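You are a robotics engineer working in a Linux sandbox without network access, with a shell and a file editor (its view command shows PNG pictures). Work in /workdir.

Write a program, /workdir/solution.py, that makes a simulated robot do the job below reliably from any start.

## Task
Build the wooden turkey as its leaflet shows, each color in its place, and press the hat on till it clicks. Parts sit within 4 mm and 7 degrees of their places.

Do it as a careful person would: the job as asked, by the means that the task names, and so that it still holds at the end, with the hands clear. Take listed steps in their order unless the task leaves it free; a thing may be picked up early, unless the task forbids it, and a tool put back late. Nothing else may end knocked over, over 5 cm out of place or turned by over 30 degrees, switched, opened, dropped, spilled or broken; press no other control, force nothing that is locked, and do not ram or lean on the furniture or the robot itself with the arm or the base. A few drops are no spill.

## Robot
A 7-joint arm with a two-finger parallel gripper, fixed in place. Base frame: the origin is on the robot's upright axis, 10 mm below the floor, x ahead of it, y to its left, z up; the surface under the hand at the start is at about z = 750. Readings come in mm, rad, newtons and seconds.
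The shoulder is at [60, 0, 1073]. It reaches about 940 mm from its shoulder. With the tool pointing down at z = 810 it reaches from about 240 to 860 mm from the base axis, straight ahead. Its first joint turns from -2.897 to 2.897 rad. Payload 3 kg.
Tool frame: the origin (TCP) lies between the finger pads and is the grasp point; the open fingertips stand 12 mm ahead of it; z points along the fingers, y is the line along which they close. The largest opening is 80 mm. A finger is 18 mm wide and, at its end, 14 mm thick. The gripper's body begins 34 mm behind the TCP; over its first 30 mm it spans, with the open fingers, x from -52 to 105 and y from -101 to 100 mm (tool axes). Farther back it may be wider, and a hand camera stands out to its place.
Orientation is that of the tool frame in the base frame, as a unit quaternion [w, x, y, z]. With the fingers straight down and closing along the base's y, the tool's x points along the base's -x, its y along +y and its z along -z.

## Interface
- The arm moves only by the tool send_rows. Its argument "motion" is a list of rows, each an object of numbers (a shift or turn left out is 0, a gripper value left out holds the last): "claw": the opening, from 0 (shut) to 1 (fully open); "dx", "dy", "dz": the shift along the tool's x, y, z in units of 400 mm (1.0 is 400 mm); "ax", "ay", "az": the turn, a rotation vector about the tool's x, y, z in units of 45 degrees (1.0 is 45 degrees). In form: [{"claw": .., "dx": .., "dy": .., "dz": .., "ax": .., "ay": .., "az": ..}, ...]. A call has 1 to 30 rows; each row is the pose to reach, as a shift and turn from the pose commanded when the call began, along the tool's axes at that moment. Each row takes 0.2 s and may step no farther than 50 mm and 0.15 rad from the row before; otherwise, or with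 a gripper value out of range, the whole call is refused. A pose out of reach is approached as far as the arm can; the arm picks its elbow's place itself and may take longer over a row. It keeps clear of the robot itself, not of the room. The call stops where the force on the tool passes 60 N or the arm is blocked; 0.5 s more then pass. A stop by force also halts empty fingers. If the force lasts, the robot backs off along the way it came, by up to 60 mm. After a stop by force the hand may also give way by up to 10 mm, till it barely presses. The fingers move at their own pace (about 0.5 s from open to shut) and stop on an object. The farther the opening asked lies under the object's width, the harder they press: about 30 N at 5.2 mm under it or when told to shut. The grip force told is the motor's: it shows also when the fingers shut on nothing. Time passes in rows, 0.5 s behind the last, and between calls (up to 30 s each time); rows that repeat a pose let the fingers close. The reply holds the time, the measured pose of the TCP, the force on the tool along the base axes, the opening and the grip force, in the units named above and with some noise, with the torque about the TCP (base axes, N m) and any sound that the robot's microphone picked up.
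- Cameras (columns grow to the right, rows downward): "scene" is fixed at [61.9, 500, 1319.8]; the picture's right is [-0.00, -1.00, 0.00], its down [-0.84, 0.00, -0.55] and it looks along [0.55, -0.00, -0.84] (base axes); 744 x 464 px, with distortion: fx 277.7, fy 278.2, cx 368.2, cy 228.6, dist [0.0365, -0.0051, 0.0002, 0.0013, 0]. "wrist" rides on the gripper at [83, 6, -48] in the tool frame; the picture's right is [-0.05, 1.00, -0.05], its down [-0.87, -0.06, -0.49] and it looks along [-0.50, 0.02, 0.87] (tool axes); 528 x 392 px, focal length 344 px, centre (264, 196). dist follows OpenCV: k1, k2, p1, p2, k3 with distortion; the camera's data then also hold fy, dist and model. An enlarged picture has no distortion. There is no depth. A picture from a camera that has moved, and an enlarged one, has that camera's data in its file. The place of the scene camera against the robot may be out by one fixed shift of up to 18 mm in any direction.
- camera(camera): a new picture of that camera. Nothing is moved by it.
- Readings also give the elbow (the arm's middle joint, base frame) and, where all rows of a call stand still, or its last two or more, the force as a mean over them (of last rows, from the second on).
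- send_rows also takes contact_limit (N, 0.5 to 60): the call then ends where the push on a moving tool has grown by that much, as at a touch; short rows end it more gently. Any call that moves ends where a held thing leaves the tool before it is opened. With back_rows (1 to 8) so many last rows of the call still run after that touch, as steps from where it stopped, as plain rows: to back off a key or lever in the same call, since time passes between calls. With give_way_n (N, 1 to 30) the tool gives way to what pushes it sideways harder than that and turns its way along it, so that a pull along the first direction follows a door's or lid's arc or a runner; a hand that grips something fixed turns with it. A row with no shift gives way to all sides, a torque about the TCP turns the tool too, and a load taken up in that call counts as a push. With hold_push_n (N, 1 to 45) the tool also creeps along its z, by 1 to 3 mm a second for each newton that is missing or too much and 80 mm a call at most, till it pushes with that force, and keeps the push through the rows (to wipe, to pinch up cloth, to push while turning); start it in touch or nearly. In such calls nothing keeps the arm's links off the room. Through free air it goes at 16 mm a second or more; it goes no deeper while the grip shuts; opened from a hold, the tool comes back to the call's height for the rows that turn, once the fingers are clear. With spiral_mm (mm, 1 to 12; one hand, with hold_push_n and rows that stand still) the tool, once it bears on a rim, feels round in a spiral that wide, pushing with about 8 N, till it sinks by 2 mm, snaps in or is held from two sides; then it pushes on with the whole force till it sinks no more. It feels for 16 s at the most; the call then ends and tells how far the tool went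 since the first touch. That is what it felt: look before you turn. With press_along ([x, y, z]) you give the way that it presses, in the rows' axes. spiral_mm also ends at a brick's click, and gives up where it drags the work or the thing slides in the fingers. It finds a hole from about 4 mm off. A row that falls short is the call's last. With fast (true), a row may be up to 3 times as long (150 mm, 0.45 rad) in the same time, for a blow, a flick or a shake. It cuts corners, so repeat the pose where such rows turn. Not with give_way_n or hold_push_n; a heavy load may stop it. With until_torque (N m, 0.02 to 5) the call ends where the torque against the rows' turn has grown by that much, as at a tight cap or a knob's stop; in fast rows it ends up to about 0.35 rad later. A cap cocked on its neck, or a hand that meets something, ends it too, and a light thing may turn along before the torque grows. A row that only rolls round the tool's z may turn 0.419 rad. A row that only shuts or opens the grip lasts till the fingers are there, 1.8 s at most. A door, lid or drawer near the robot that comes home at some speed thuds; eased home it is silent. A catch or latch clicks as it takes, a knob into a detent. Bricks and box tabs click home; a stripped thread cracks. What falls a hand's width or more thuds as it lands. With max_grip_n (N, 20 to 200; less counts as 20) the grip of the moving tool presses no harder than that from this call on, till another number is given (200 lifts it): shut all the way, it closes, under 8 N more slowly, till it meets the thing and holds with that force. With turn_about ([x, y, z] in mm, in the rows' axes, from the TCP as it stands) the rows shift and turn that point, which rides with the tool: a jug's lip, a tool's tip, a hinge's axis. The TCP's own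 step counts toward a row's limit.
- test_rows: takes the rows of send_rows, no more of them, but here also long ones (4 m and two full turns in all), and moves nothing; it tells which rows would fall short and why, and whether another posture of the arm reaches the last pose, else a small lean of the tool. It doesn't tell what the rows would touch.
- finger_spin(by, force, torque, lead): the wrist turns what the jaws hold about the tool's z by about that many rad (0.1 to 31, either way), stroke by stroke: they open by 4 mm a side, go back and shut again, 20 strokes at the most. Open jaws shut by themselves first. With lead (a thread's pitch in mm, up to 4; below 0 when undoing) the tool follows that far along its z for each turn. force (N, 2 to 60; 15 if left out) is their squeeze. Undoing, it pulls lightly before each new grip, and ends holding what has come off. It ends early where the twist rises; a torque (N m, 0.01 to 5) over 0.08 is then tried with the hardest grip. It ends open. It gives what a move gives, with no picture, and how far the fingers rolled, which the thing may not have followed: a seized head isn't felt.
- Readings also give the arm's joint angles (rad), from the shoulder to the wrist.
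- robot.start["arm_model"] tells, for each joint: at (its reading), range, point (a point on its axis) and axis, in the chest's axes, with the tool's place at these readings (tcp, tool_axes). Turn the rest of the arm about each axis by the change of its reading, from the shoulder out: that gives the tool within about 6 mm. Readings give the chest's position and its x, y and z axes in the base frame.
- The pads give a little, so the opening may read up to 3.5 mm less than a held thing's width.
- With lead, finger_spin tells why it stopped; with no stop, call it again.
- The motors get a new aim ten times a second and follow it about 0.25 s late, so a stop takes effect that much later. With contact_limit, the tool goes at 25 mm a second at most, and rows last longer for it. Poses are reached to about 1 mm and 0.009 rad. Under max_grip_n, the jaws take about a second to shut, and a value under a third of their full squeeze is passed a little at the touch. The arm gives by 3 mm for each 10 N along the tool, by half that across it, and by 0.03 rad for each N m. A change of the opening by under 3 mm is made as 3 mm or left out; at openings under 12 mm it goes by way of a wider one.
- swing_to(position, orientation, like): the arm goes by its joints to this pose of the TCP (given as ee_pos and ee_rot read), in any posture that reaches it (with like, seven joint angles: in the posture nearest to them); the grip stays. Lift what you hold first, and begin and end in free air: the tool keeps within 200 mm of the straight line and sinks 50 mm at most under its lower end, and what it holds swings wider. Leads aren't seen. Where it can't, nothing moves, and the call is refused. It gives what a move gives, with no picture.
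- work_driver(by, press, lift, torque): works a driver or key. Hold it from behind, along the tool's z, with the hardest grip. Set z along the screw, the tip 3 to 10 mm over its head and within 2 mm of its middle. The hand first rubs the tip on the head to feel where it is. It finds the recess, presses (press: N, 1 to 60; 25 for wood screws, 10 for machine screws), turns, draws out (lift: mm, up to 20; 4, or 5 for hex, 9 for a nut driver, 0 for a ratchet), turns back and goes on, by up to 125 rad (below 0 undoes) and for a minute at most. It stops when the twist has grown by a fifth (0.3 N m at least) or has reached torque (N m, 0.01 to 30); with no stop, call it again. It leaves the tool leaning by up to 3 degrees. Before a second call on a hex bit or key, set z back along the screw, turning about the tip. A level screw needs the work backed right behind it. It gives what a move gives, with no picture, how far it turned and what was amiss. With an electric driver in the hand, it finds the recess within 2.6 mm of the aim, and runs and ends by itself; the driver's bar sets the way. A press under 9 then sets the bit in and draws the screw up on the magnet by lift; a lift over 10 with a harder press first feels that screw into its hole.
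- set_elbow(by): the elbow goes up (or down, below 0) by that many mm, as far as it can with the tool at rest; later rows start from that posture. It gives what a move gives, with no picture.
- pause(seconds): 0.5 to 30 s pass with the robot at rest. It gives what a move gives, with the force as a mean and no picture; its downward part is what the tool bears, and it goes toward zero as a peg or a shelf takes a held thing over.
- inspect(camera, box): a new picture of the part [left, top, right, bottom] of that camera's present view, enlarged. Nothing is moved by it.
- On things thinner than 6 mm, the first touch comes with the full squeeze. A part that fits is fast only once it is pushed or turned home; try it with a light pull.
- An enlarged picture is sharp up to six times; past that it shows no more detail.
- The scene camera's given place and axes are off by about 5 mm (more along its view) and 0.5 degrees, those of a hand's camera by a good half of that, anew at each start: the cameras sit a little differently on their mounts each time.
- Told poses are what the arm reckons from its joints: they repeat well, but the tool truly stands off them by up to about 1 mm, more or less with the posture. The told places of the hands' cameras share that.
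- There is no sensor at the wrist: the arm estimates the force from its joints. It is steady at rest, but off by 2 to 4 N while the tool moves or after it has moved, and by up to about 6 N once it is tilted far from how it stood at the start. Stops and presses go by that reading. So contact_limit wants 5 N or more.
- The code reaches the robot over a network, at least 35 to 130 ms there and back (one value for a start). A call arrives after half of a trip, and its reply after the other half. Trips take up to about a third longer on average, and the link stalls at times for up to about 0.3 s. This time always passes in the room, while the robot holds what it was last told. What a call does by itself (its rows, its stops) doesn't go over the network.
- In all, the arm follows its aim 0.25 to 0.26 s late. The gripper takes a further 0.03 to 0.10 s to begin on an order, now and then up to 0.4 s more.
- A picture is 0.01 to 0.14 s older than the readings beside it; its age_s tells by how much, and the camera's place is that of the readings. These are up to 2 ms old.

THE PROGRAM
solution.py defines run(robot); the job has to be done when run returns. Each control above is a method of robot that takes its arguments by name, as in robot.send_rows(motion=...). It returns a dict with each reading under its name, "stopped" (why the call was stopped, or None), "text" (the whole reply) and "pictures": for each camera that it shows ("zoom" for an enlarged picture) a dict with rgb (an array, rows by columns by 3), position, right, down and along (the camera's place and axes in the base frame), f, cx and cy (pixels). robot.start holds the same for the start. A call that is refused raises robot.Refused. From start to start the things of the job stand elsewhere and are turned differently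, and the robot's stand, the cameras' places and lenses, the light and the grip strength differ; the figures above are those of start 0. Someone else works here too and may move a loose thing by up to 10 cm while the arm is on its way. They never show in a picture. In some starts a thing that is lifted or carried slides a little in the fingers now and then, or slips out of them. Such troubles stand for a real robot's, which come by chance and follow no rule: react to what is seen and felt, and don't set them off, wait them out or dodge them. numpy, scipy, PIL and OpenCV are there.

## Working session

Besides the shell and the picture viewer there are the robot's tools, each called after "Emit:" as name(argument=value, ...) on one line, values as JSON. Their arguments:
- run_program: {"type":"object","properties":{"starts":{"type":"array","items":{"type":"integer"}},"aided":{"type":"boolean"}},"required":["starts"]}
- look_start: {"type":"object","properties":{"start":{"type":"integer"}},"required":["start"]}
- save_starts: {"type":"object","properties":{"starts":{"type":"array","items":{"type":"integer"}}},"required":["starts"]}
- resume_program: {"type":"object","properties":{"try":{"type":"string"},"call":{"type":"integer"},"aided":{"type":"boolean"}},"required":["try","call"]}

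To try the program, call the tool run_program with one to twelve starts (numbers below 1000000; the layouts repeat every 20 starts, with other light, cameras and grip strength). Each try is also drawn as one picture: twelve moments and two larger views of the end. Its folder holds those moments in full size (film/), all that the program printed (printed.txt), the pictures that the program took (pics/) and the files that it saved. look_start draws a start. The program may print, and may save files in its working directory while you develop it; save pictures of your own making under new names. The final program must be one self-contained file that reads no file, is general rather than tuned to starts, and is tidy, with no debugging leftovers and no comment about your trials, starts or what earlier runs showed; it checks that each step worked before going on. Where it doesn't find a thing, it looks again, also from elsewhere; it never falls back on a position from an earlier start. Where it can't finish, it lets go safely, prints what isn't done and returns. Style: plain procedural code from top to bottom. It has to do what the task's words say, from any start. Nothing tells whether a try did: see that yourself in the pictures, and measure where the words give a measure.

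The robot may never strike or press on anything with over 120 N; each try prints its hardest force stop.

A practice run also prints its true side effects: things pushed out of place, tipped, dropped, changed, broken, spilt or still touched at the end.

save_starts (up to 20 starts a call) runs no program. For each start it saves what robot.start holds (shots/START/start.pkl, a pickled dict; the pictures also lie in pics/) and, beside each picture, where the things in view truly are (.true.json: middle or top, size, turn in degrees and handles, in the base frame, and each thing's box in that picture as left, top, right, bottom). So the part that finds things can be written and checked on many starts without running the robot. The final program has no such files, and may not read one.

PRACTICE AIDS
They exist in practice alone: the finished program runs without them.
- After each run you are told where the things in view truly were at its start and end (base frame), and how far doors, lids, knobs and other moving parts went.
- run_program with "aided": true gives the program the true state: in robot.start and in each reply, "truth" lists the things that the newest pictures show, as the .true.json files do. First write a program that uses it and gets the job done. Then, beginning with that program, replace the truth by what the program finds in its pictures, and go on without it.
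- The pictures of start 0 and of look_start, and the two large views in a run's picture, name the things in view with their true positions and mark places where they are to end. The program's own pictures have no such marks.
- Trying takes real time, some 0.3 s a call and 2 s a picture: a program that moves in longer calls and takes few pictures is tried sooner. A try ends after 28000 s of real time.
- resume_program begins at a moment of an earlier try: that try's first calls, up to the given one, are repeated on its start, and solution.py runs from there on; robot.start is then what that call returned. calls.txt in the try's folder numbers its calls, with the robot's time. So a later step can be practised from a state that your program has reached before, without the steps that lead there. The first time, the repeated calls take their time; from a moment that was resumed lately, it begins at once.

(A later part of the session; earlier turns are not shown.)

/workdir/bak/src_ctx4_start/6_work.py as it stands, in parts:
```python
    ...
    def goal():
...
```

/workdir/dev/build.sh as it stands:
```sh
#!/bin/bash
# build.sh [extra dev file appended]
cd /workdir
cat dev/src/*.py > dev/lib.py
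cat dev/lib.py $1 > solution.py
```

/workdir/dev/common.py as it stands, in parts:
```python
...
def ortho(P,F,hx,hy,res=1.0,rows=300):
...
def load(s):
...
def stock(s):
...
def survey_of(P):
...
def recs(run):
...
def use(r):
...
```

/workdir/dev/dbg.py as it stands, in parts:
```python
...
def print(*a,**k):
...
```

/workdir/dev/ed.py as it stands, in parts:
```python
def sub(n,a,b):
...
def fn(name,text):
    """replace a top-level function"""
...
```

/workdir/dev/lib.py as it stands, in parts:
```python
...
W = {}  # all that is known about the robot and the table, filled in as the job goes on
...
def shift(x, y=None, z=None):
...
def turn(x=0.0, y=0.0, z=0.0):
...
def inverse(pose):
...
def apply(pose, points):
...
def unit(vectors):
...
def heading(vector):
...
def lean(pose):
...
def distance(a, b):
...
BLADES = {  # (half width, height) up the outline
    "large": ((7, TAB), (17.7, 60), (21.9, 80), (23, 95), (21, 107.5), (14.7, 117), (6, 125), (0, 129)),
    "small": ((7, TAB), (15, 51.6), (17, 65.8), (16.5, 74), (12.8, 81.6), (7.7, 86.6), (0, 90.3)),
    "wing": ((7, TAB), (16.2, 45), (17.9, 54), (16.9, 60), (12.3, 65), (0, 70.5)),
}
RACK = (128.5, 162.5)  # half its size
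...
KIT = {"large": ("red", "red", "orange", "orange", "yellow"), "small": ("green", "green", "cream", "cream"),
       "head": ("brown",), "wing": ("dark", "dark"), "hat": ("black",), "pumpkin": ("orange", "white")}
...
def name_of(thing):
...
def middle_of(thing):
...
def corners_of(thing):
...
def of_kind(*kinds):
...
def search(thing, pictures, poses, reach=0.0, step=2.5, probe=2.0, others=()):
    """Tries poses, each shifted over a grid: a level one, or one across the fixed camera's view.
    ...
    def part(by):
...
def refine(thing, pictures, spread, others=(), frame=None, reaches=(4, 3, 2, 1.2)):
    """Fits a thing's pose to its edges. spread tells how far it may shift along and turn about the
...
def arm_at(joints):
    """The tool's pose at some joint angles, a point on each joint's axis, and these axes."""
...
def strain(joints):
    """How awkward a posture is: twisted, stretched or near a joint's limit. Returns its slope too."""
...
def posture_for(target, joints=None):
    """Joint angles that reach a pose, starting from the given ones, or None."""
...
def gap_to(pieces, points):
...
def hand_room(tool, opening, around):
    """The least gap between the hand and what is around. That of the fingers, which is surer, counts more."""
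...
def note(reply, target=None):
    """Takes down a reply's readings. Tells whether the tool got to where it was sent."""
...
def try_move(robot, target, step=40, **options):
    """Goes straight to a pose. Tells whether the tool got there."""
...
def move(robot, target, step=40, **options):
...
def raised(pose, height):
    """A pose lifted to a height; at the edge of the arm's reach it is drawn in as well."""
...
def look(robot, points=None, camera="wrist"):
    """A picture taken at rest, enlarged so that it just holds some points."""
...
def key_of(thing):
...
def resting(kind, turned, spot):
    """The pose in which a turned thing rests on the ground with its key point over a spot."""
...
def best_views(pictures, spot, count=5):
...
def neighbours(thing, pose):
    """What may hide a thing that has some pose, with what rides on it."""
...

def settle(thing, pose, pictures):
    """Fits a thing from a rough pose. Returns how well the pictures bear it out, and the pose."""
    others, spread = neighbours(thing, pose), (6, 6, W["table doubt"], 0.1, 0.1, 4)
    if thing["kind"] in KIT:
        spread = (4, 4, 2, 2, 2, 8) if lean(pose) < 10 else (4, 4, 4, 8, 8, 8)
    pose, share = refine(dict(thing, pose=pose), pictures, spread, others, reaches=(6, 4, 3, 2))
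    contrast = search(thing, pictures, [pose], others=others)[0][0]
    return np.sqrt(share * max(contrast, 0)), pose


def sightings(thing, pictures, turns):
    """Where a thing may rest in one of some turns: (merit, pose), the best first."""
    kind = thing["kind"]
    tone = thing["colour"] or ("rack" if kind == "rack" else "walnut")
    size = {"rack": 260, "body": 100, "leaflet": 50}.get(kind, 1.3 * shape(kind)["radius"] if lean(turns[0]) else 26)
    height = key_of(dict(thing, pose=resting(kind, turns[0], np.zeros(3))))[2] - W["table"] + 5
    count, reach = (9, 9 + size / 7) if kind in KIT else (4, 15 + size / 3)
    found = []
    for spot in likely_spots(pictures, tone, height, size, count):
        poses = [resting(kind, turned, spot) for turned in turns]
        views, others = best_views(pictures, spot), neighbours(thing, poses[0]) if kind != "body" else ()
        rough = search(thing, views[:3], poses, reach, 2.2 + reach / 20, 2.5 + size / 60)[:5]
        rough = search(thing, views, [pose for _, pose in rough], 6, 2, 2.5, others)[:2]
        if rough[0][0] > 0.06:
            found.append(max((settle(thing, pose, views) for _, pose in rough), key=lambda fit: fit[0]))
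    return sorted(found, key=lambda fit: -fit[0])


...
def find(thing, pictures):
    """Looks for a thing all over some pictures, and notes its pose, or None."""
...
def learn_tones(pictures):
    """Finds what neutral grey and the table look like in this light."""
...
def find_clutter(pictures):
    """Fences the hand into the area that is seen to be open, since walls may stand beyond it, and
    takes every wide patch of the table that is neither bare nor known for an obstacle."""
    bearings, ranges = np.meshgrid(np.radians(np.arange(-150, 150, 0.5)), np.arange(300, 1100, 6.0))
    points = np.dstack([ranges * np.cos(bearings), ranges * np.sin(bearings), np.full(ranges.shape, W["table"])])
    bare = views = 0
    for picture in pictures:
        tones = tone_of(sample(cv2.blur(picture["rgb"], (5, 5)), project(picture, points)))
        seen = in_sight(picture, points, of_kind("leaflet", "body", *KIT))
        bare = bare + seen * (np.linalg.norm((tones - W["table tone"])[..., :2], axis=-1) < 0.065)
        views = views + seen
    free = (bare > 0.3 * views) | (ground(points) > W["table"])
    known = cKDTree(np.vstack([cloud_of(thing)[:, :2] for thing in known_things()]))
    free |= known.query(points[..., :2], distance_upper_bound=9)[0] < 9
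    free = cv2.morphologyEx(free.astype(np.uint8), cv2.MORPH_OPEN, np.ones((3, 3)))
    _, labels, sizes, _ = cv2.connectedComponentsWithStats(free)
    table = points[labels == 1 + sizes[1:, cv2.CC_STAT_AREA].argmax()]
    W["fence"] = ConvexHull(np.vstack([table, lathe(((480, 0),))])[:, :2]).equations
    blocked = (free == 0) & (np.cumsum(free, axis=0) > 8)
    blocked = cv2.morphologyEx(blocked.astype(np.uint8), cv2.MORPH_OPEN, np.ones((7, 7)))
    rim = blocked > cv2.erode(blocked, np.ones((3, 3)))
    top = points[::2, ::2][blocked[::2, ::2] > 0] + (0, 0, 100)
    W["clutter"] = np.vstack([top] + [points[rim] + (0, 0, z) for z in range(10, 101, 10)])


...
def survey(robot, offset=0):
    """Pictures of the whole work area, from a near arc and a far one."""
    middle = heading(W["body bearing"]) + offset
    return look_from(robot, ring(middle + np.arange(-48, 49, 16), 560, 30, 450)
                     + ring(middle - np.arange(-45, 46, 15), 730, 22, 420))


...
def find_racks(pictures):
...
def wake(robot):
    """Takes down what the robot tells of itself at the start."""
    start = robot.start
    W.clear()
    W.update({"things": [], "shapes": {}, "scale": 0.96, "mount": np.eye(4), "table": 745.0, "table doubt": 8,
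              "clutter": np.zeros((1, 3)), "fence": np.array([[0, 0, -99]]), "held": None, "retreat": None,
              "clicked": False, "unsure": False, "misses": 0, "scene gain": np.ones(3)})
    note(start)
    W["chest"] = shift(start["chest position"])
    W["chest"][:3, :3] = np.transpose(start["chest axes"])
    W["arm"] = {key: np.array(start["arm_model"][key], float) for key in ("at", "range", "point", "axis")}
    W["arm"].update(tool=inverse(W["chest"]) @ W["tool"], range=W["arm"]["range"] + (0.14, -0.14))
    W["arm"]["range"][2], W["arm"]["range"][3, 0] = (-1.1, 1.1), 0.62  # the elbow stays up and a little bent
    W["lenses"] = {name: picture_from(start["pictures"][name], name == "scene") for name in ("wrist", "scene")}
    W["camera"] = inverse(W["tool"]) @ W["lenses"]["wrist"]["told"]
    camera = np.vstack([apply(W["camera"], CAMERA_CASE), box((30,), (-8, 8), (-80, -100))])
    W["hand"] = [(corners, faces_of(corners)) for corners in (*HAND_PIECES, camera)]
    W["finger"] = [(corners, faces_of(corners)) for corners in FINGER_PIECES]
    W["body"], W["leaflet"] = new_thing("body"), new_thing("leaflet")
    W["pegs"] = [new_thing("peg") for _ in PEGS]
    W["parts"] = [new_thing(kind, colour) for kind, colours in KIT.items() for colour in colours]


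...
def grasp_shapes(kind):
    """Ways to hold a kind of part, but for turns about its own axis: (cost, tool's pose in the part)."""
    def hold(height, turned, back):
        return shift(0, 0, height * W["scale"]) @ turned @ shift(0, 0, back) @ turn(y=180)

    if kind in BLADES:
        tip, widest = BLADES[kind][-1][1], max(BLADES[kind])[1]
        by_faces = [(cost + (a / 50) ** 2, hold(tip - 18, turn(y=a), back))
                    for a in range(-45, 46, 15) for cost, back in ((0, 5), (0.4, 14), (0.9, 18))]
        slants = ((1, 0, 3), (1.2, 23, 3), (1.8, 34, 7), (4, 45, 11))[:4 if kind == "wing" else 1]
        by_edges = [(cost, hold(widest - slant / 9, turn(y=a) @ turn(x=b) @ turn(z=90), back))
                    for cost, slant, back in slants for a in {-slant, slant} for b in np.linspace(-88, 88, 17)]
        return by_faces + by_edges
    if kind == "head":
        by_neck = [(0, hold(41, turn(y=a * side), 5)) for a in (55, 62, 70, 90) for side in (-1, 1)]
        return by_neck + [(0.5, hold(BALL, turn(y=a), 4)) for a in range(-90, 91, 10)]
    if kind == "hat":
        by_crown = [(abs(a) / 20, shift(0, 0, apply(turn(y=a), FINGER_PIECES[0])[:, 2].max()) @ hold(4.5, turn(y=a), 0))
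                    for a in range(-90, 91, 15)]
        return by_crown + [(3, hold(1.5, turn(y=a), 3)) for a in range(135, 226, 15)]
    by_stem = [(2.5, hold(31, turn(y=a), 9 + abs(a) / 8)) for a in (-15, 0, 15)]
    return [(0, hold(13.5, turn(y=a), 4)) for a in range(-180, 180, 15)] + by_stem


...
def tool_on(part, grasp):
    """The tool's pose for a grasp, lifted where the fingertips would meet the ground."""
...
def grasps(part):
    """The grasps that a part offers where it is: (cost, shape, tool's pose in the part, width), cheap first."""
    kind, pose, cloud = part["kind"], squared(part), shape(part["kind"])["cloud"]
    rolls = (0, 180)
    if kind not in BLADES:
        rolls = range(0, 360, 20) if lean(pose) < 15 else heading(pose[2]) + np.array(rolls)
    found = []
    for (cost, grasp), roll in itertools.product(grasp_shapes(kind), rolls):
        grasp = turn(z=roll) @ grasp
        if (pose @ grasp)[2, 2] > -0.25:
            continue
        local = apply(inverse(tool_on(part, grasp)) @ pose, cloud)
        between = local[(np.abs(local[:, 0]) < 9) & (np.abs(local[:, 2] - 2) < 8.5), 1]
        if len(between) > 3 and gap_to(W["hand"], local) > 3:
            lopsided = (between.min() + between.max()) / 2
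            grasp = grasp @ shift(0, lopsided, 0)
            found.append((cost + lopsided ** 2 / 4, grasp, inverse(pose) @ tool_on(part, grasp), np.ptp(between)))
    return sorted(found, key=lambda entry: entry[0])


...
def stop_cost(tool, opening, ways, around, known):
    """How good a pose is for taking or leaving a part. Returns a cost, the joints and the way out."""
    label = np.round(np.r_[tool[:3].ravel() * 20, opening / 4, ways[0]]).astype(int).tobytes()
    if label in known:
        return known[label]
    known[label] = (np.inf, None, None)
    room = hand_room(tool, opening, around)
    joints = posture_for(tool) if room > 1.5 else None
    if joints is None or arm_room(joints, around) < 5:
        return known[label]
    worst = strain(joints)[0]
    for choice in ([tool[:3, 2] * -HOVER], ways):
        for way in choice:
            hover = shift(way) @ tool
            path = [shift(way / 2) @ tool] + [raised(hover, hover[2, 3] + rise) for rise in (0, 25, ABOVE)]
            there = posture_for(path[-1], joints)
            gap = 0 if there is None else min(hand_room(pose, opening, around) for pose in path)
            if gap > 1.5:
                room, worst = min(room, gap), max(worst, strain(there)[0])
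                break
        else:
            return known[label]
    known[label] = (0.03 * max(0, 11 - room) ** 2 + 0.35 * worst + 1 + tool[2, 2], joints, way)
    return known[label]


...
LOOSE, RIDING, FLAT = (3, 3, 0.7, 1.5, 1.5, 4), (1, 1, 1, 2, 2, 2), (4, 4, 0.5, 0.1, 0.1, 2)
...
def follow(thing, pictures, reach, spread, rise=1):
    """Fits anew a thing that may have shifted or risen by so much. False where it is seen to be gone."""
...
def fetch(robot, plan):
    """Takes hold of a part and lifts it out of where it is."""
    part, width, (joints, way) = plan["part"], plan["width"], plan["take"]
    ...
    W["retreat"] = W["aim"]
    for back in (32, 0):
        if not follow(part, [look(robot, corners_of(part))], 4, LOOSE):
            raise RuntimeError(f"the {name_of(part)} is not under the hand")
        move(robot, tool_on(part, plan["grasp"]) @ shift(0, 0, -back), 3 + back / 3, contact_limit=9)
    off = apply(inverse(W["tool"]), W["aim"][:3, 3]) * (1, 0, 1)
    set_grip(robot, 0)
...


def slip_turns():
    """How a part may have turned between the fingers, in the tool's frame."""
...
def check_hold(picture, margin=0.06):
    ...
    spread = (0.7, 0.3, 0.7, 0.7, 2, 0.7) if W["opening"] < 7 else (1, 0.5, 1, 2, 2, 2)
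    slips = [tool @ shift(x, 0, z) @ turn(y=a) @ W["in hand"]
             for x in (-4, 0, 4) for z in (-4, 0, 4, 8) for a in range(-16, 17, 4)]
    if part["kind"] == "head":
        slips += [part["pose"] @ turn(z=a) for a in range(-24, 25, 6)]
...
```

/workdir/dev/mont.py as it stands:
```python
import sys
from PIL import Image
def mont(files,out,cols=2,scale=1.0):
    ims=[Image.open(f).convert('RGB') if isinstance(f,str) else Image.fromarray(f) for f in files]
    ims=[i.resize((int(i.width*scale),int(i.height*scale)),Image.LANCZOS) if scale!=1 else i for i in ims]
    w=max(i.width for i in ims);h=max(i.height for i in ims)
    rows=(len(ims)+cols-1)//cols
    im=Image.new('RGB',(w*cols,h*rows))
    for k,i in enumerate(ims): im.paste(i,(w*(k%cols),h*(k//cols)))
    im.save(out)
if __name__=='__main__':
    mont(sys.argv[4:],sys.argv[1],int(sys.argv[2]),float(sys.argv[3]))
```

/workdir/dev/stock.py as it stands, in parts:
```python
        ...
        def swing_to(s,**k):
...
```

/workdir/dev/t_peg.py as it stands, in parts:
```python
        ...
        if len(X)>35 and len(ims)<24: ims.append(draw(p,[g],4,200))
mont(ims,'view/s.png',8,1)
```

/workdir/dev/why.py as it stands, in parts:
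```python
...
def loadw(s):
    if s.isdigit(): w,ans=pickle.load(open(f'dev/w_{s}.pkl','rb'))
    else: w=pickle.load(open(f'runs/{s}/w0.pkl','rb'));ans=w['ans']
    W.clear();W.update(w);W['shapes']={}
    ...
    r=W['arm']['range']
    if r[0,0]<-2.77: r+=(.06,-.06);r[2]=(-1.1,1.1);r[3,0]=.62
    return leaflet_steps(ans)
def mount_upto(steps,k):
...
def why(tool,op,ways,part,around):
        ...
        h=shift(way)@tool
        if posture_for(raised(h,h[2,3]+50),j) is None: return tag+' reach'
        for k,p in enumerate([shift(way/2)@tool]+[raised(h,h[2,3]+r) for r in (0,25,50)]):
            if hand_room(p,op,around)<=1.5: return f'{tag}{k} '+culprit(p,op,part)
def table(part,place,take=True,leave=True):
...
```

```bash
cd /workdir
cd dev && cat > /tmp/e.py <<'E'
from ed import *
fn('swing','''
def swing(robot, goal, joints, halvings=3):
    """Goes to a pose by the joints, in shorter stretches where the arm declines that."""
    try:
        reply = robot.swing_to(position=goal[:3, 3].tolist(), like=joints.tolist(),
                               orientation=np.roll(Rotation.from_matrix(goal[:3, :3]).as_quat(), 1).tolist())
    except robot.Refused:
        if not halvings:
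            return move(robot, goal)
        between = (W["joints"] + joints) / 2
        swing(robot, arm_at(between)[0], between, halvings - 1)
        return swing(robot, goal, joints, halvings - 1)
    if not note(reply, goal):
        raise RuntimeError(f"a swing fell short ({reply['stopped']})")
''')
sub(5,'''            there = posture_for(path[-1], joints)
            gap = 0 if there is None else min(hand_room(pose, opening, around) for pose in path)
            if gap > 1.5:
                room, worst = min(room, gap), max(worst, strain(there)[0])
                break
''','''            gap = min(hand_room(pose, opening, around) for pose in path)
            postures = [posture_for(pose, joints) for pose in path[1::2] if gap > 1.5]
            if postures and all(there is not None for there in postures):
                room, worst = min(room, gap), max(worst, *(strain(there)[0] for there in postures))
                break
''')
sub(4,'(-1.1, 1.1), 0.62','(-1.1, 1.1), 0.68')
sub(5,'''        by_faces = [(cost + (a / 50) ** 2, hold(tip - 18, turn(y=a), back))
                    for a in range(-45, 46, 15) for cost, back in ((0, 5), (0.4, 14), (0.9, 18))]
        slants = ((1, 0, 3), (1.2, 23, 3), (1.8, 34, 7), (4, 45, 11))[:4 if kind == "wing" else 1]
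        by_edges = [(cost, hold(widest - slant / 9, turn(y=a) @ turn(x=b) @ turn(z=90), back))
                    for cost, slant, back in slants for a in {-slant, slant} for b in np.linspace(-88, 88, 17)]
''','''        by_faces = [(cost + (a / 50) ** 2, hold(tip - 18, turn(y=a), back))
                    for a in range(-45, 46, 15) for cost, back in ((0, -7), (0.5, 5), (1, 14), (1.5, 18))]
        slants = (0, -11, 11, -22, 22)[:5 if kind == "wing" else 3]  # with more, the part turns in the grip
        by_edges = [(1 + abs(a) / 60, hold(widest - abs(a) / 9, turn(y=a) @ turn(x=b) @ turn(z=90), 3))
                    for a in slants for b in np.linspace(-88, 88, 17)]
''')
E
PYTHONPATH=$PYTHONPATH:. python /tmp/e.py; cd ..; dev/build.sh dev/dbg.py; python - <<'E'
import sys;sys.path.insert(0,'dev')
from common import *
for k,o in BLADES.items():
    P=np.array([(s*w,z) for w,z in o for s in(-1,1)])
    print(k,[round(float(np.ptp(P@(np.cos(a),np.sin(a)))),1) for a in np.radians(range(0,36,3))])
E
ls dev/w_*.pkl
```

```text
large [46.0, 45.9, 46.2, 46.7, 47.7, 49.7, 52.5, 56.2, 59.7, 63.0, 66.1, 69.1]
small [34.0, 34.0, 34.2, 34.6, 35.5, 36.2, 37.9, 40.0, 41.9, 43.9, 46.1, 48.1]
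wing [35.8, 35.8, 35.6, 35.4, 35.5, 35.9, 36.1, 36.3, 36.6, 37.8, 38.8, 39.8]
dev/w_50.pkl
dev/w_51.pkl
dev/w_52.pkl
dev/w_53.pkl
dev/w_54.pkl
dev/w_55.pkl
dev/w_56.pkl
dev/w_57.pkl
dev/w_58.pkl
dev/w_59.pkl
```

```bash
cd /workdir/dev && cat > /tmp/e.py <<'E'
from ed import *
sub(5,'''(0, -11, 11, -22, 22)[:5 if kind == "wing" else 3]  # with more, the part turns in the grip''','''(0, -11, 11, -22, 22) if kind == "wing" else (0, -7, 7)  # with more, the part turns in the grip''')
sub(5,'''        between = local[(np.abs(local[:, 0]) < 9) & (np.abs(local[:, 2] - 2) < 8.5), 1]
        if len(between) > 3 and gap_to(W["hand"], local) > 3:
            lopsided = (between.min() + between.max()) / 2
''','''        between = local[(np.abs(local[:, 0]) < 9.5) & (np.abs(local[:, 2] - 2) < 9), 1]
        lopsided = (between.min() + between.max()) / 2 if len(between) > 3 else np.inf
        if abs(lopsided) < 3 and gap_to(W["hand"], local) > 3:
''')
fn('settle','''
def settle(thing, pose, pictures):
    """Fits a thing from a rough pose. Returns how well the pictures bear it out, and the pose."""
    others, trials, fits = neighbours(thing, pose), [(1, pose, (6, 6, W["table doubt"], 0.1, 0.1, 4))], []
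    if thing["kind"] in KIT:
        trials = [(1, pose, (4, 4, 2, 2, 2, 8) if lean(pose) < 10 else (4, 4, 4, 8, 8, 8))]
    if thing["kind"] in BLADES and abs(pose[2, 1]) > 0.95:
        flat = resting(thing["kind"], turn(z=heading(pose[:, 2]) + 90) @ turn(x=90), key_of(dict(thing, pose=pose)))
        trials = [(0.93, *trials[0][1:]), (1, flat, (4, 4, 0.5, 0.1, 0.1, 8))]
    for weight, pose, spread in trials:
        pose, share = refine(dict(thing, pose=pose), pictures, spread, others, reaches=(6, 4, 3, 2))
        contrast = search(thing, pictures, [pose], others=others)[0][0]
        fits.append((weight * np.sqrt(share * max(contrast, 0)), pose))
    return max(fits, key=lambda fit: fit[0])
''')
sub(6,'''        if not follow(part, [look(robot, corners_of(part))], 4, LOOSE):
            raise RuntimeError(f"the {name_of(part)} is not under the hand")
        move(robot, tool_on(part, plan["grasp"]) @ shift(0, 0, -back), 3 + back / 3, contact_limit=9)
''','''        if not follow(part, [look(robot, corners_of(part))], 4, FLAT if lean(part["pose"]) > 89 else LOOSE):
            raise RuntimeError(f"the {name_of(part)} is not under the hand")
        goal = tool_on(part, plan["grasp"]) @ shift(0, 0, -back)
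        if not try_move(robot, goal, 2.5 + back / 3, contact_limit=9):
            if distance(W["tool"], goal) > 3.5:
                raise RuntimeError(f"something is in the way to the {name_of(part)}")
            move(robot, shift(0, 0, 0.8) @ W["tool"])
''')
sub(6,'''    slips = [tool @ shift(x, 0, z) @ turn(y=a) @ W["in hand"]
             for x in (-4, 0, 4) for z in (-4, 0, 4, 8) for a in range(-16, 17, 4)]
''','''    sinking = -unit(tool[2, :3] * (1, 0, 1))
    slips = [tool @ turned @ W["in hand"] for turned in slip_turns()]
    slips += [tool @ shift(way * far) @ W["in hand"] for way in (sinking, -W["in hand"][:3, 2] * (1, 0, 1))
              for far in range(-6, 25, 3)]
''')
E
PYTHONPATH=$PYTHONPATH:. python /tmp/e.py; cd ..; dev/build.sh dev/dbg.py; sed -i 's/r\[3,0\]=.62$/r[3,0]=.62\n    r[3,0]=.68/' dev/t_plan.py dev/why.py; export OMP_NUM_THREADS=1 OPENBLAS_NUM_THREADS=1; (python dev/t_plan.py 50 52 022_start42 021_start43 > /tmp/a.txt 2>&1 &  python dev/t_plan.py 59 022_start44 022_start40 021_start41 > /tmp/b.txt 2>&1; wait); cat /tmp/a.txt /tmp/b.txt
```

```text
50  la:2.2 la:0.5 la:0.2 la:0.2 la:1.2 sm:1.7(w33,33,47,11) sm:2.4(w6,0,36,5) sm*:3.2(w6,15,15,38) sm:2.0(w6,0,12,5) sm:3.5(w6,0,12,5) wi:2.1(w35,31,42,14) wi*:3.4(w6,15,15,20) wi:2.3(w34,16,48,13) he*:5.2(w22,12,70,6) he:0.5(w35,10,10,11) ha:0.0(w24,7,0,13) pu:2.6(w6,15,15,11) pu:2.6(w6,15,15,11) 74
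52  la:2.9 la:0.7 la:0.2 la:0.1 la:0.8 sm:FAIL sm:5.9(w32,23,36,17) sm:1.9(w6,0,12,7) sm:3.7(w6,0,12,7) wi:FAIL wi:3.0(w33,35,55,13) he*:8.3(w21,12,70,4) he:2.0(w34,10,10,12) ha:0.0(w23,0,0,13) pu:3.8(w5,15,15,10) pu:2.8(w6,15,15,12) 118
022_start42  la:1.4 la:1.9 la:0.1 la:0.5 la:0.7 sm:2.1(w32,44,51,15) sm:3.4(w6,0,36,7) sm:1.9(w6,0,12,7) sm:3.4(w6,0,12,7) wi:FAIL wi:3.8(w33,39,47,13) he*:4.5(w35,32,50,13) he:0.7(w33,10,10,9) ha:0.0(w23,0,0,13) pu:3.1(w5,15,15,12) pu:2.7(w6,15,15,13) 90
021_start43  la:0.6 la:0.4 la:0.2 la:0.7 la:0.6 sm:2.3(w33,22,41,17) sm:1.7(w33,33,47,11) sm:2.1(w6,0,12,5) sm:3.6(w6,0,12,5) wi:2.9(w36,31,41,15) wi:FAIL he*:4.6(w22,21,62,17) he:0.6(w35,10,10,11) ha:0.0(w24,0,0,14) pu:2.6(w6,15,15,10) pu:FAIL 24
59  la:0.5 la:0.3 la:0.2 la:0.1 la:1.5 sm:2.1(w34,22,41,18) sm:3.5(w34,22,41,6) sm:2.1(w6,0,12,7) sm:FAIL wi:3.1(w36,24,37,7) wi*:4.0(w6,0,0,37) wi:2.0(w35,11,47,8) he*:4.8(w23,13,70,8) he:0.8(w36,20,20,16) ha:0.0(w25,0,0,14) pu:2.7(w6,15,15,10) pu:FAIL 76
022_start44  la:1.4 la:1.8 la:0.2 la:0.6 la:1.0 sm:2.7(w33,34,43,7) sm:3.2(w33,13,31,14) sm:2.0(w6,0,12,7) sm:3.5(w6,0,12,7) wi:FAIL wi:5.2(w34,35,55,13) he*:7.4(w22,12,70,2) he:0.6(w35,10,10,11) ha:0.0(w24,0,0,13) pu:3.1(w6,15,15,11) pu:2.7(w6,15,15,11) 98
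022_start40  la:0.5 la:0.4 la:0.2 la:0.1 la:1.1 sm:2.3(w33,33,47,11) sm:1.6(w33,33,47,11) sm:2.0(w6,0,12,5) sm:3.5(w6,0,12,5) wi:2.2(w35,11,59,7) wi:1.7(w35,11,59,9) he:FAIL ha:0.0(w25,0,0,14) pu:2.6(w6,15,15,10) pu:2.7(w6,15,15,10) 23
021_start41  la:0.7 la:2.7 la:0.1 la:0.9 la:0.6 sm:1.8(w34,33,47,11) sm:4.9(w34,23,36,17) sm:2.1(w6,0,12,5) sm:4.8(w6,0,12,7) wi:2.0(w36,24,37,9) wi:5.8(w36,39,47,8) he*:3.7(w22,21,62,17) he:0.6(w35,10,10,11) ha:0.0(w25,0,0,13) pu:3.4(w6,15,15,9) pu:3.1(w6,15,15,10) 37
```

```bash
cd /workdir && cat > dev/x1.py <<'E'
from why import *
s,k,i=sys.argv[1],int(sys.argv[2]),int(sys.argv[3])
steps=loadw(s);mount_upto(steps,k)
b=W['body']['pose'];print('body r',np.linalg.norm(b[:2,3]).round(),'rel yaw',round(heading(b[:,0])-heading(b[:,3])))
place=steps[k][i]
for p in [p for p in W['parts'] if (p['kind'],p['colour'])==place[:2]][:int(sys.argv[4])]:
    print(name_of(p),middle_of(p),np.linalg.norm(middle_of(p)[:2]).round(),lean(p['pose']).round());table(p,place)
E
python dev/x1.py 021_start43 2 1 1 | grep -v -E "\| (9|10|11|12|13|14|15)[0-9] " | cut -c1-110 | awk 'NR<3 || NR%1==0' | head -90
```

```text
body r 592.0 rel yaw 80
dark wing [762.92  29.18 787.55] 763.0 2.0
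c0.0 w6 z[ 0.  0. -1.] x[-1. -0. -0.] | OK0.0leaflet20 | 58 hit large-15
c0.0 w6 z[-0.  0. -1.] x[ 1. -0. -0.] | OK0.0leaflet20 | 58 hit large-15
c0.1 w6 z[ 0.26  0.   -0.97] x[-1.  -0.  -0.3] | OK0.0holder17 | 43 hit large-26
c0.1 w6 z[-0.26  0.   -0.97] x[ 1.  -0.  -0.3] | OK0.1leaflet17 | 73 hit ground/fence-23
c0.1 w6 z[-0.26 -0.   -0.97] x[-1.  -0.   0.3] | OK0.1leaflet17 | 73 hit clutter-23
c0.1 w6 z[ 0.26 -0.   -0.97] x[ 1.  -0.   0.3] | OK0.0holder17 | 43 hit large-26
c0.4 w6 z[ 0.5   0.   -0.87] x[-0.9 -0.  -0.5] | OK1.1head6 | 28 hit large-25
c0.4 w6 z[-0.5   0.   -0.87] x[ 0.9 -0.  -0.5] | OK0.3leaflet13 | 88 hit clutter-49
c0.4 w6 z[-0.5  -0.   -0.87] x[-0.9 -0.   0.5] | OK0.2leaflet13 | 88 hit clutter-49
c0.4 w6 z[ 0.5  -0.   -0.87] x[ 0.9 -0.   0.5] | OK0.2leaflet17 | 28 hit large-25
c0.5 w6 z[ 0.  0. -1.] x[-1. -0. -0.] | OK0.0leaflet22 | 58 hit large-12
c0.5 w6 z[-0.  0. -1.] x[ 1. -0. -0.] | OK0.0leaflet22 | 58 hit large-12
c0.6 w6 z[ 0.26  0.   -0.97] x[-1.  -0.  -0.3] | OK0.0leaflet24 | 43 hit large-24
c0.6 w6 z[-0.26  0.   -0.97] x[ 1.  -0.  -0.3] | OK0.1leaflet20 | 73 hit clutter-28
c0.6 w6 z[-0.26 -0.   -0.97] x[-1.  -0.   0.3] | OK0.1leaflet20 | 73 hit clutter-28
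c0.6 w6 z[ 0.26 -0.   -0.97] x[ 1.  -0.   0.3] | OK0.0leaflet24 | 43 hit large-24
c0.8 w6 z[ 0.71  0.   -0.71] x[-0.7 -0.  -0.7] | hit holder-13 | 13 hit large-24Traceback (most recent call last):
  File "/workdir/dev/x1.py", line 7, in <module>
    print(name_of(p),middle_of(p),np.linalg.norm(middle_of(p)[:2]).round(),lean(p['pose']).round());table(p,place)
                                                                                                    ~~~~~^^^^^^^^^
  File "/workdir/dev/why.py", line 36, in table
    if take: s+='| '+why(squared(part)@G,w+SLACK,ways_clear(part,part['pose'],way_out(squared(part)),around),part,around)
                ~~~~^~~~~~~~~~~~~~~~~~~~~~~~~~~~~~~~~~~~~~~~~~~~~~~~~~~~~~~~~~~~~~~~~~~~~~~~~~~~~~~~~~~~~~~~~~~~~~~~~~~~~
TypeError: can only concatenate str (not "NoneType") to str
```

```bash
cd /workdir && python - <<'E'
import re
s=open('dev/why.py').read()
s=s.replace("        if posture_for(raised(h,h[2,3]+50),j) is None: return tag+' reach'\n","        if posture_for(raised(h,h[2,3]+50),j) is None or posture_for(h,j) is None: return tag+' reach'\n")
open('dev/why.py','w').write(s)
E
cat > dev/t_clutter.py <<'E'
from why import *
ims=[]
for run in sys.argv[1:]:
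    if run.isdigit():
        P,st,ans=stock(int(run));P=[dict(p,fixed=False,maps={}) for p in survey_of(P)]
    else: R=recs(run);P=[use(r) for r in R if 'survey' in r[3]][:14]
    loadw(run)
    if 1: find_clutter(P)
    F=turn(z=heading(W['body bearing'])-90)@shift(0,650,W['table'])
    im=ortho(P,F,750,420,2.5);im=np.clip(im*(130/im[im>0].mean()),0,255).astype(np.uint8)
    for q in apply(inverse(F),W['clutter']): cv2.circle(im,(int((q[0]+750)/2.5),int((420-q[1])/2.5)),1,(255,0,255),-1)
    cv2.putText(im,run,(4,16),0,.5,(255,255,0));ims.append(im)
mont(ims,'view/s.png',3,1)
E
python dev/t_clutter.py 021_start43 022_start40 021_start41 022_start42 022_start44 50 51 52 53 55 58 59
```

```text
(no output)
```

View /workdir/view/s.png

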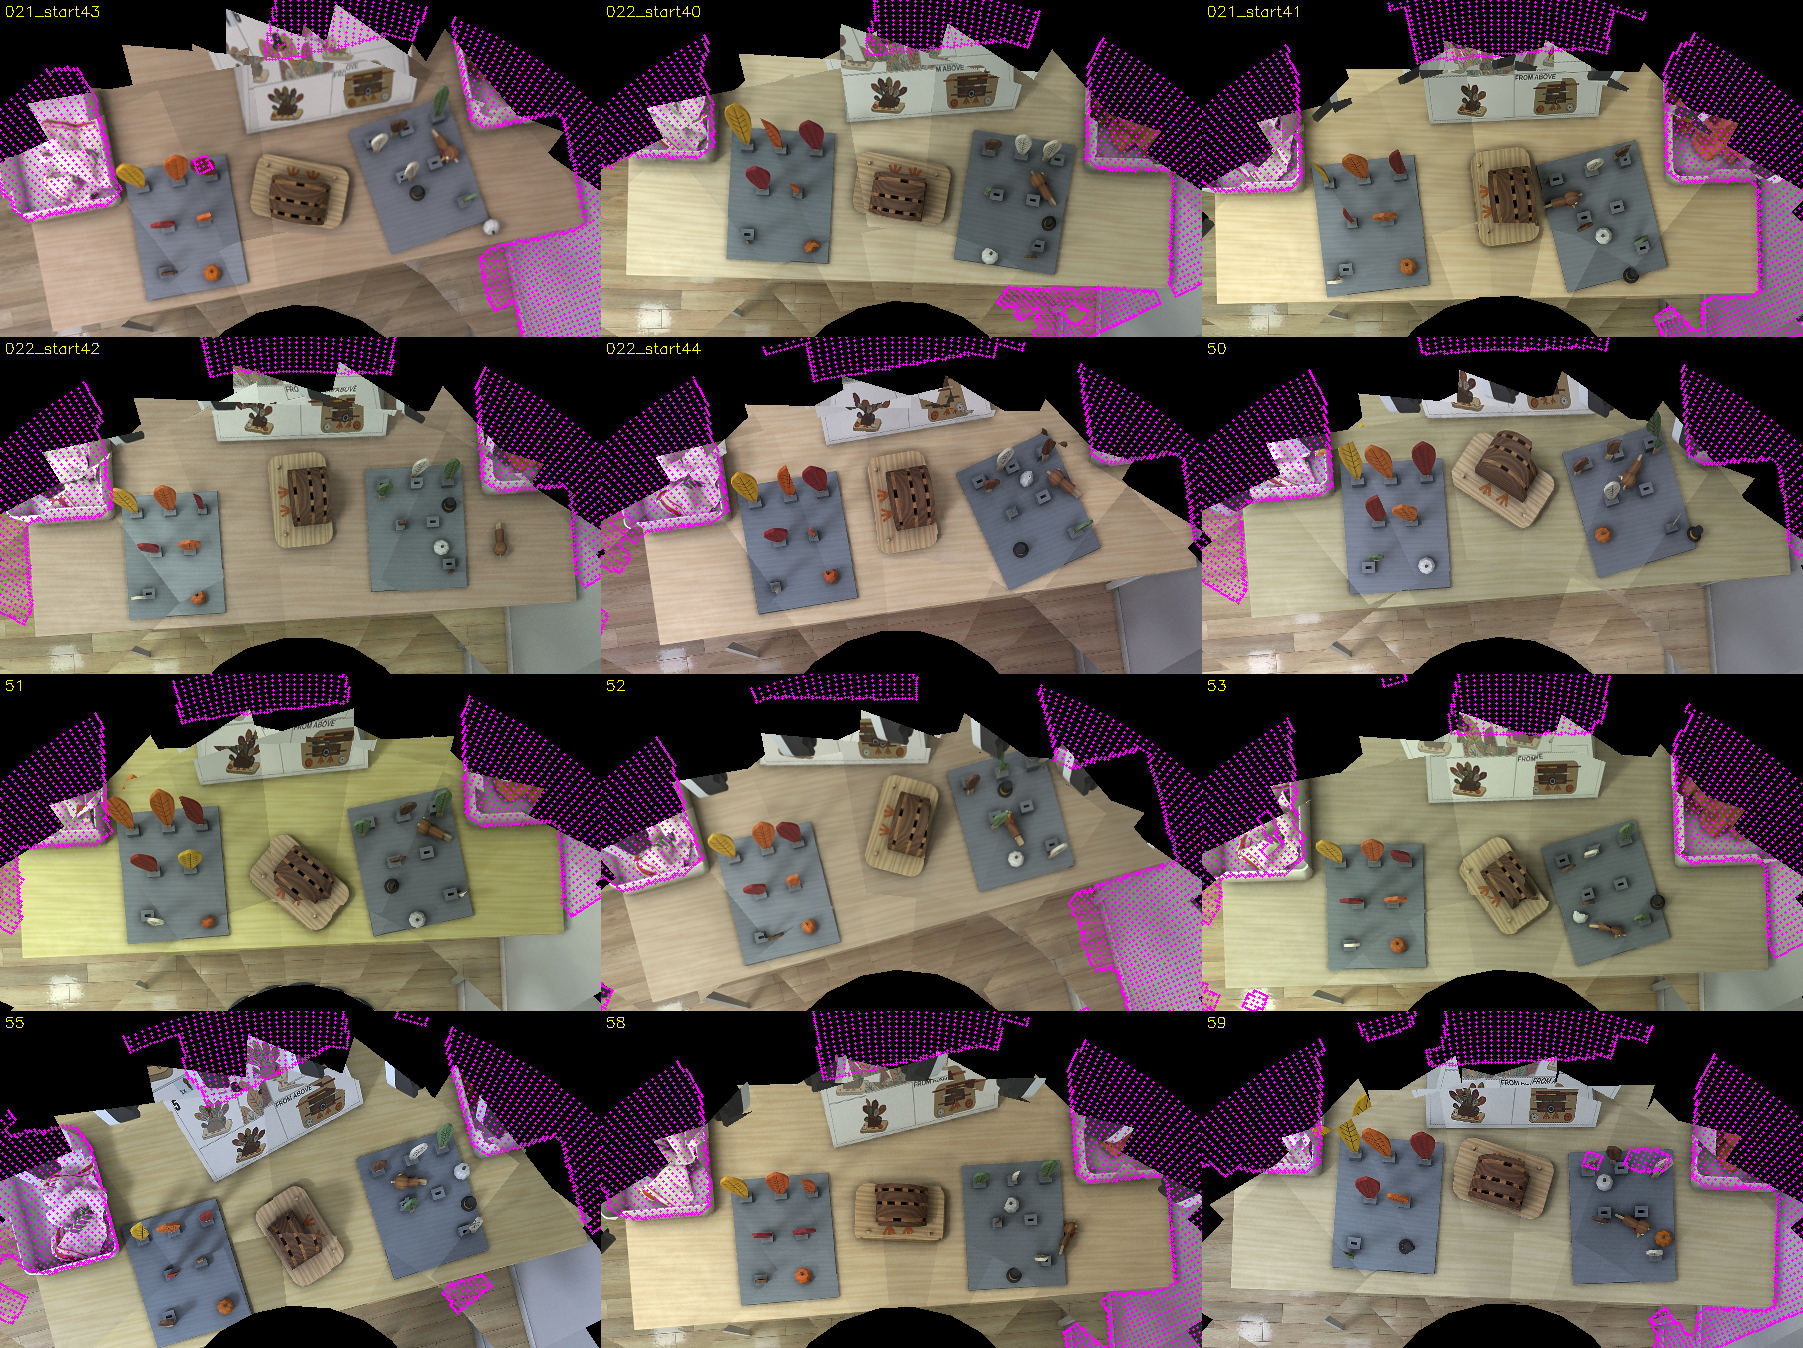

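```bash
cd /workdir && cat >> dev/why.py <<'E'
def surveyed(run):
    if run.isdigit():
        P,st,ans=stock(int(run));P=[dict(p,fixed=False,maps={}) for p in survey_of(P)]
    else: R=recs(run);P=[use(r) for r in R if 'survey' in r[3]][:14]
    loadw(run);W.setdefault('held',None);return P
ALL='021_start43 022_start40 021_start41 022_start42 022_start44 50 51 52 53 54 55 56 57 58 59'.split()
E
cat > dev/t_rack.py <<'E'
from why import *
for run in sys.argv[1:] or ALL:
    P=surveyed(run);old=[r['pose'] for r in of_kind('rack')];parts=[p['pose'] for p in W['parts']]
    for p in W['parts']: p['pose']=None
    W['things']=[t for t in W['things'] if t['kind'] not in('rack','holder')];learn_tones(P);t0=time.time();find_racks(P);dt=time.time()-t0
    for p,q in zip(W['parts'],parts): p['pose']=q
    out=''
    for r in of_kind('rack'):
        o=min(old,key=lambda o:distance(o,r['pose']));hs=[h for h in of_kind('holder') if h['base'] is r]
        d=sorted(min(np.linalg.norm((h['pose']-p['pose'])[:2,3]) for p in of_kind(*BLADES)) for h in hs)
        out+=f" | m{r['merit']:.2f} d{distance(o,r['pose']):.0f} {np.round(d).astype(int)}"
    print(run,out,round(dt,1))
E
python dev/t_rack.py
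```

```text
021_start43  | m0.69 d0 [ 1  2 25 27 29 65] | m0.44 d0 [ 40  41  41  42  42 153] 2.8
022_start40  | m0.64 d0 [  2   3  26  28  30 102] | m0.63 d0 [ 0  1  1  1  1 21] 3.1
021_start41  | m0.60 d0 [ 1  1  1  1  1 31] | m0.51 d5 [ 1 18 24 25 25 91] 2.8
022_start42  | m0.69 d0 [ 0  1 18 22 27 80] | m0.63 d0 [ 1  1  1  1  1 26] 3.0
022_start44  | m0.63 d0 [1 1 1 2 2 2] | m0.56 d0 [ 1  2 19 27 30 84] 2.3
50  | m0.66 d0 [ 1  1  1  1  1 27] | m0.63 d0 [ 0  1 22 23 25 85] 2.9
51  | m0.59 d0 [ 1  1  1  1  1 25] | m0.56 d0 [ 1  1 22 25 29 85] 2.5
52  | m0.73 d0 [ 1  3 22 23 25 91] | m0.62 d0 [ 0  1  1  2  2 26] 2.7
53  | m0.67 d0 [ 0  2 21 23 23 85] | m0.65 d0 [1 2 3 3 3 3] 3.0
54  | m0.71 d0 [ 1  2  2 24 29 74] | m0.70 d0 [ 0  1  1  1  1 21] 2.5
55  | m0.67 d0 [ 1  1  1  1  1 19] | m0.54 d0 [ 1  2  3 22 26 72] 2.4
56  | m0.69 d0 [ 1  1  2 25 26 94] | m0.66 d1 [0 1 1 1 1 2] 2.2
57  | m0.64 d0 [2 2 2 2 2 3] | m0.49 d0 [ 2  3 20 22 28 84] 2.8
58  | m0.62 d0 [1 1 1 2 2 2] | m0.57 d0 [ 1  1  1  2 25 81] 2.3
59  | m0.69 d60 [ 1  2 22 24 25 92] | m0.66 d0 [ 1  1  1  1  2 28] 2.0
```

```bash
cd /workdir/dev && cat > /tmp/e.py <<'E'
from ed import *
sub(4,'''        rough = search(thing, views, [pose for _, pose in rough], 6, 2, 2.5, others)[:2]
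''','''        if kind == "rack":  # no one picture shows all of it
            views = best_views(pictures, key_of(dict(thing, pose=rough[0][1])), 10)
            rough = search(thing, views, [pose @ shift(0, y, 0) for _, pose in rough[:3] for y in range(-80, 81, 20)], 10, 4, 4)[:4]
        rough = search(thing, views, [pose for _, pose in rough], 6, 2, 2.5, others)[:2]
''')
E
PYTHONPATH=$PYTHONPATH:. python /tmp/e.py; cd ..; dev/build.sh dev/dbg.py; python dev/t_rack.py
```

```text
021_start43  | m0.66 d0 [ 1  2 25 27 29 65] | m0.63 d41 [  0   1   1   1   1 113] 3.2
022_start40  | m0.65 d1 [  1   3  27  29  30 101] | m0.63 d1 [ 0  1  1  1  2 22] 3.5
021_start41  | m0.64 d0 [ 0  1  1  1  1 30] | m0.54 d5 [ 1 19 24 24 25 92] 3.3
022_start42  | m0.71 d0 [ 1  1 17 22 26 80] | m0.66 d0 [ 0  0  1  1  1 26] 3.6
022_start44  | m0.65 d0 [1 1 1 1 2 2] | m0.58 d0 [ 1  2 19 27 30 84] 2.6
50  | m0.68 d0 [ 1  1  1  1  1 27] | m0.63 d0 [ 0  1 22 24 25 86] 3.1
51  | m0.62 d0 [ 1  1  1  1  1 25] | m0.55 d1 [ 1  1 22 25 29 85] 3.0
52  | m0.72 d0 [ 1  3 21 23 25 91] | m0.68 d0 [ 0  1  1  1  2 26] 2.9
53  | m0.68 d0 [1 2 2 2 2 3] | m0.67 d1 [ 1  2 22 24 24 86] 3.2
54  | m0.71 d1 [ 0  1  2 24 30 74] | m0.70 d0 [ 0  1  1  1  1 21] 2.6
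55  | m0.67 d0 [ 1  1  1  1  1 19] | m0.56 d1 [ 0  1  2 22 26 72] 2.6
56  | m0.68 d0 [ 1  1  1 25 26 94] | m0.64 d0 [0 0 0 1 1 2] 2.7
57  | m0.64 d0 [2 2 2 2 2 3] | m0.52 d1 [ 2  2 20 22 28 84] 3.5
58  | m0.63 d2 [0 1 1 1 1 2] | m0.60 d1 [ 1  1  1  2 25 82] 2.7
59  | m0.70 d60 [ 1  1 22 23 25 92] | m0.68 d1 [ 1  1  1  1  2 28] 2.5
```

```bash
cd /workdir/dev && cat > /tmp/e.py <<'E'
from ed import *
sub(4,'''    blocked = (free == 0) & (np.cumsum(free, axis=0) > 8)
''','''    blocked = (free == 0) & (np.cumsum(free, axis=0) > 8)
    for rack in of_kind("rack"):  # what shows in front of a rack is the floor
        local = apply(inverse(rack["pose"]), points)
        blocked &= (local[..., 1] > -0.7 * RACK[1]) | (np.abs(local[..., 0]) > RACK[0] + 150)
''')
E
PYTHONPATH=$PYTHONPATH:. python /tmp/e.py; cd ..; dev/build.sh dev/dbg.py; cat > dev/mkw.py <<'E'
# rebuild offline worlds from recorded surveys with the current perception -> dev/world/NAME.pkl
from why import *
import os;os.makedirs('dev/world',exist_ok=True)
for run in sys.argv[1:] or ALL:
    P=surveyed(run);ans=W.get('ans') or pickle.load(open(f'dev/w_{run}.pkl','rb'))[1]
    for p in W['parts']: p['pose']=None
    for t in W['things']: t.setdefault('seat',None)
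    find_racks(P)
    for p in W['parts']: find(p,P)
    find_clutter(P);W['ans']=ans;n=run.split('start')[-1]
    pickle.dump(dict(W,shapes={}),open(f'dev/world/{n}.pkl','wb'));print(n,[round(p['merit'],2) for p in W['parts'] if p['merit']<.55],flush=True)
E
export OMP_NUM_THREADS=1 OPENBLAS_NUM_THREADS=1; (python dev/mkw.py 021_start43 022_start40 021_start41 022_start42 022_start44 50 51 & python dev/mkw.py 52 53 54 55 56 57 58 59; wait) 2>&1 | sed 's/np.float64//g' | tr '\n' ';'
python - <<'E'
s=open('dev/why.py').read()
s=s.replace("    if s.isdigit(): w,ans=pickle.load(open(f'dev/w_{s}.pkl','rb'))\n","    if s[0]=='w': w=pickle.load(open(f'dev/world/{s[1:]}.pkl','rb'));ans=w['ans']\n    elif s.isdigit(): w,ans=pickle.load(open(f'dev/w_{s}.pkl','rb'))\n",1)
open('dev/why.py','w').write(s)
import json
for t in json.load(open('shots/12/pics/000_scene.true.json')) if 0 else []: print(t)
E
ls shots/12 shots/12/pics; grep -o '"name": "[^"]*"' shots/12/pics/*scene*true.json | tr '\n' ' '
```

```text
52 [(0.53)];43 [(0.54)];40 [(0.53), (0.52), (0.52), (0.44)];53 [(0.53), (0.48), (0.52)];54 [];41 [(0.55)];55 [];42 [(0.54), (0.51)];56 [];44 [(0.49)];57 [(0.52), (0.5)];50 [(0.39)];58 [];51 [(0.52)];59 [];shots/12:
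pics
start.pkl

shots/12/pics:
000_scene.json
000_scene.png
000_scene.true.json
000_wrist.json
000_wrist.png
000_wrist.true.json
"name": "turkey body" "name": "large orange feather" "name": "large orange feather" "name": "large yellow feather" "name": "large red feather" "name": "large red feather" "name": "small cream feather" "name": "small green feather" "name": "small green feather" "name": "small cream feather" "name": "turkey wing" "name": "turkey wing" "name": "turkey head" "name": "white pumpkin" "name": "orange pumpkin" "name": "turkey hat" 
```

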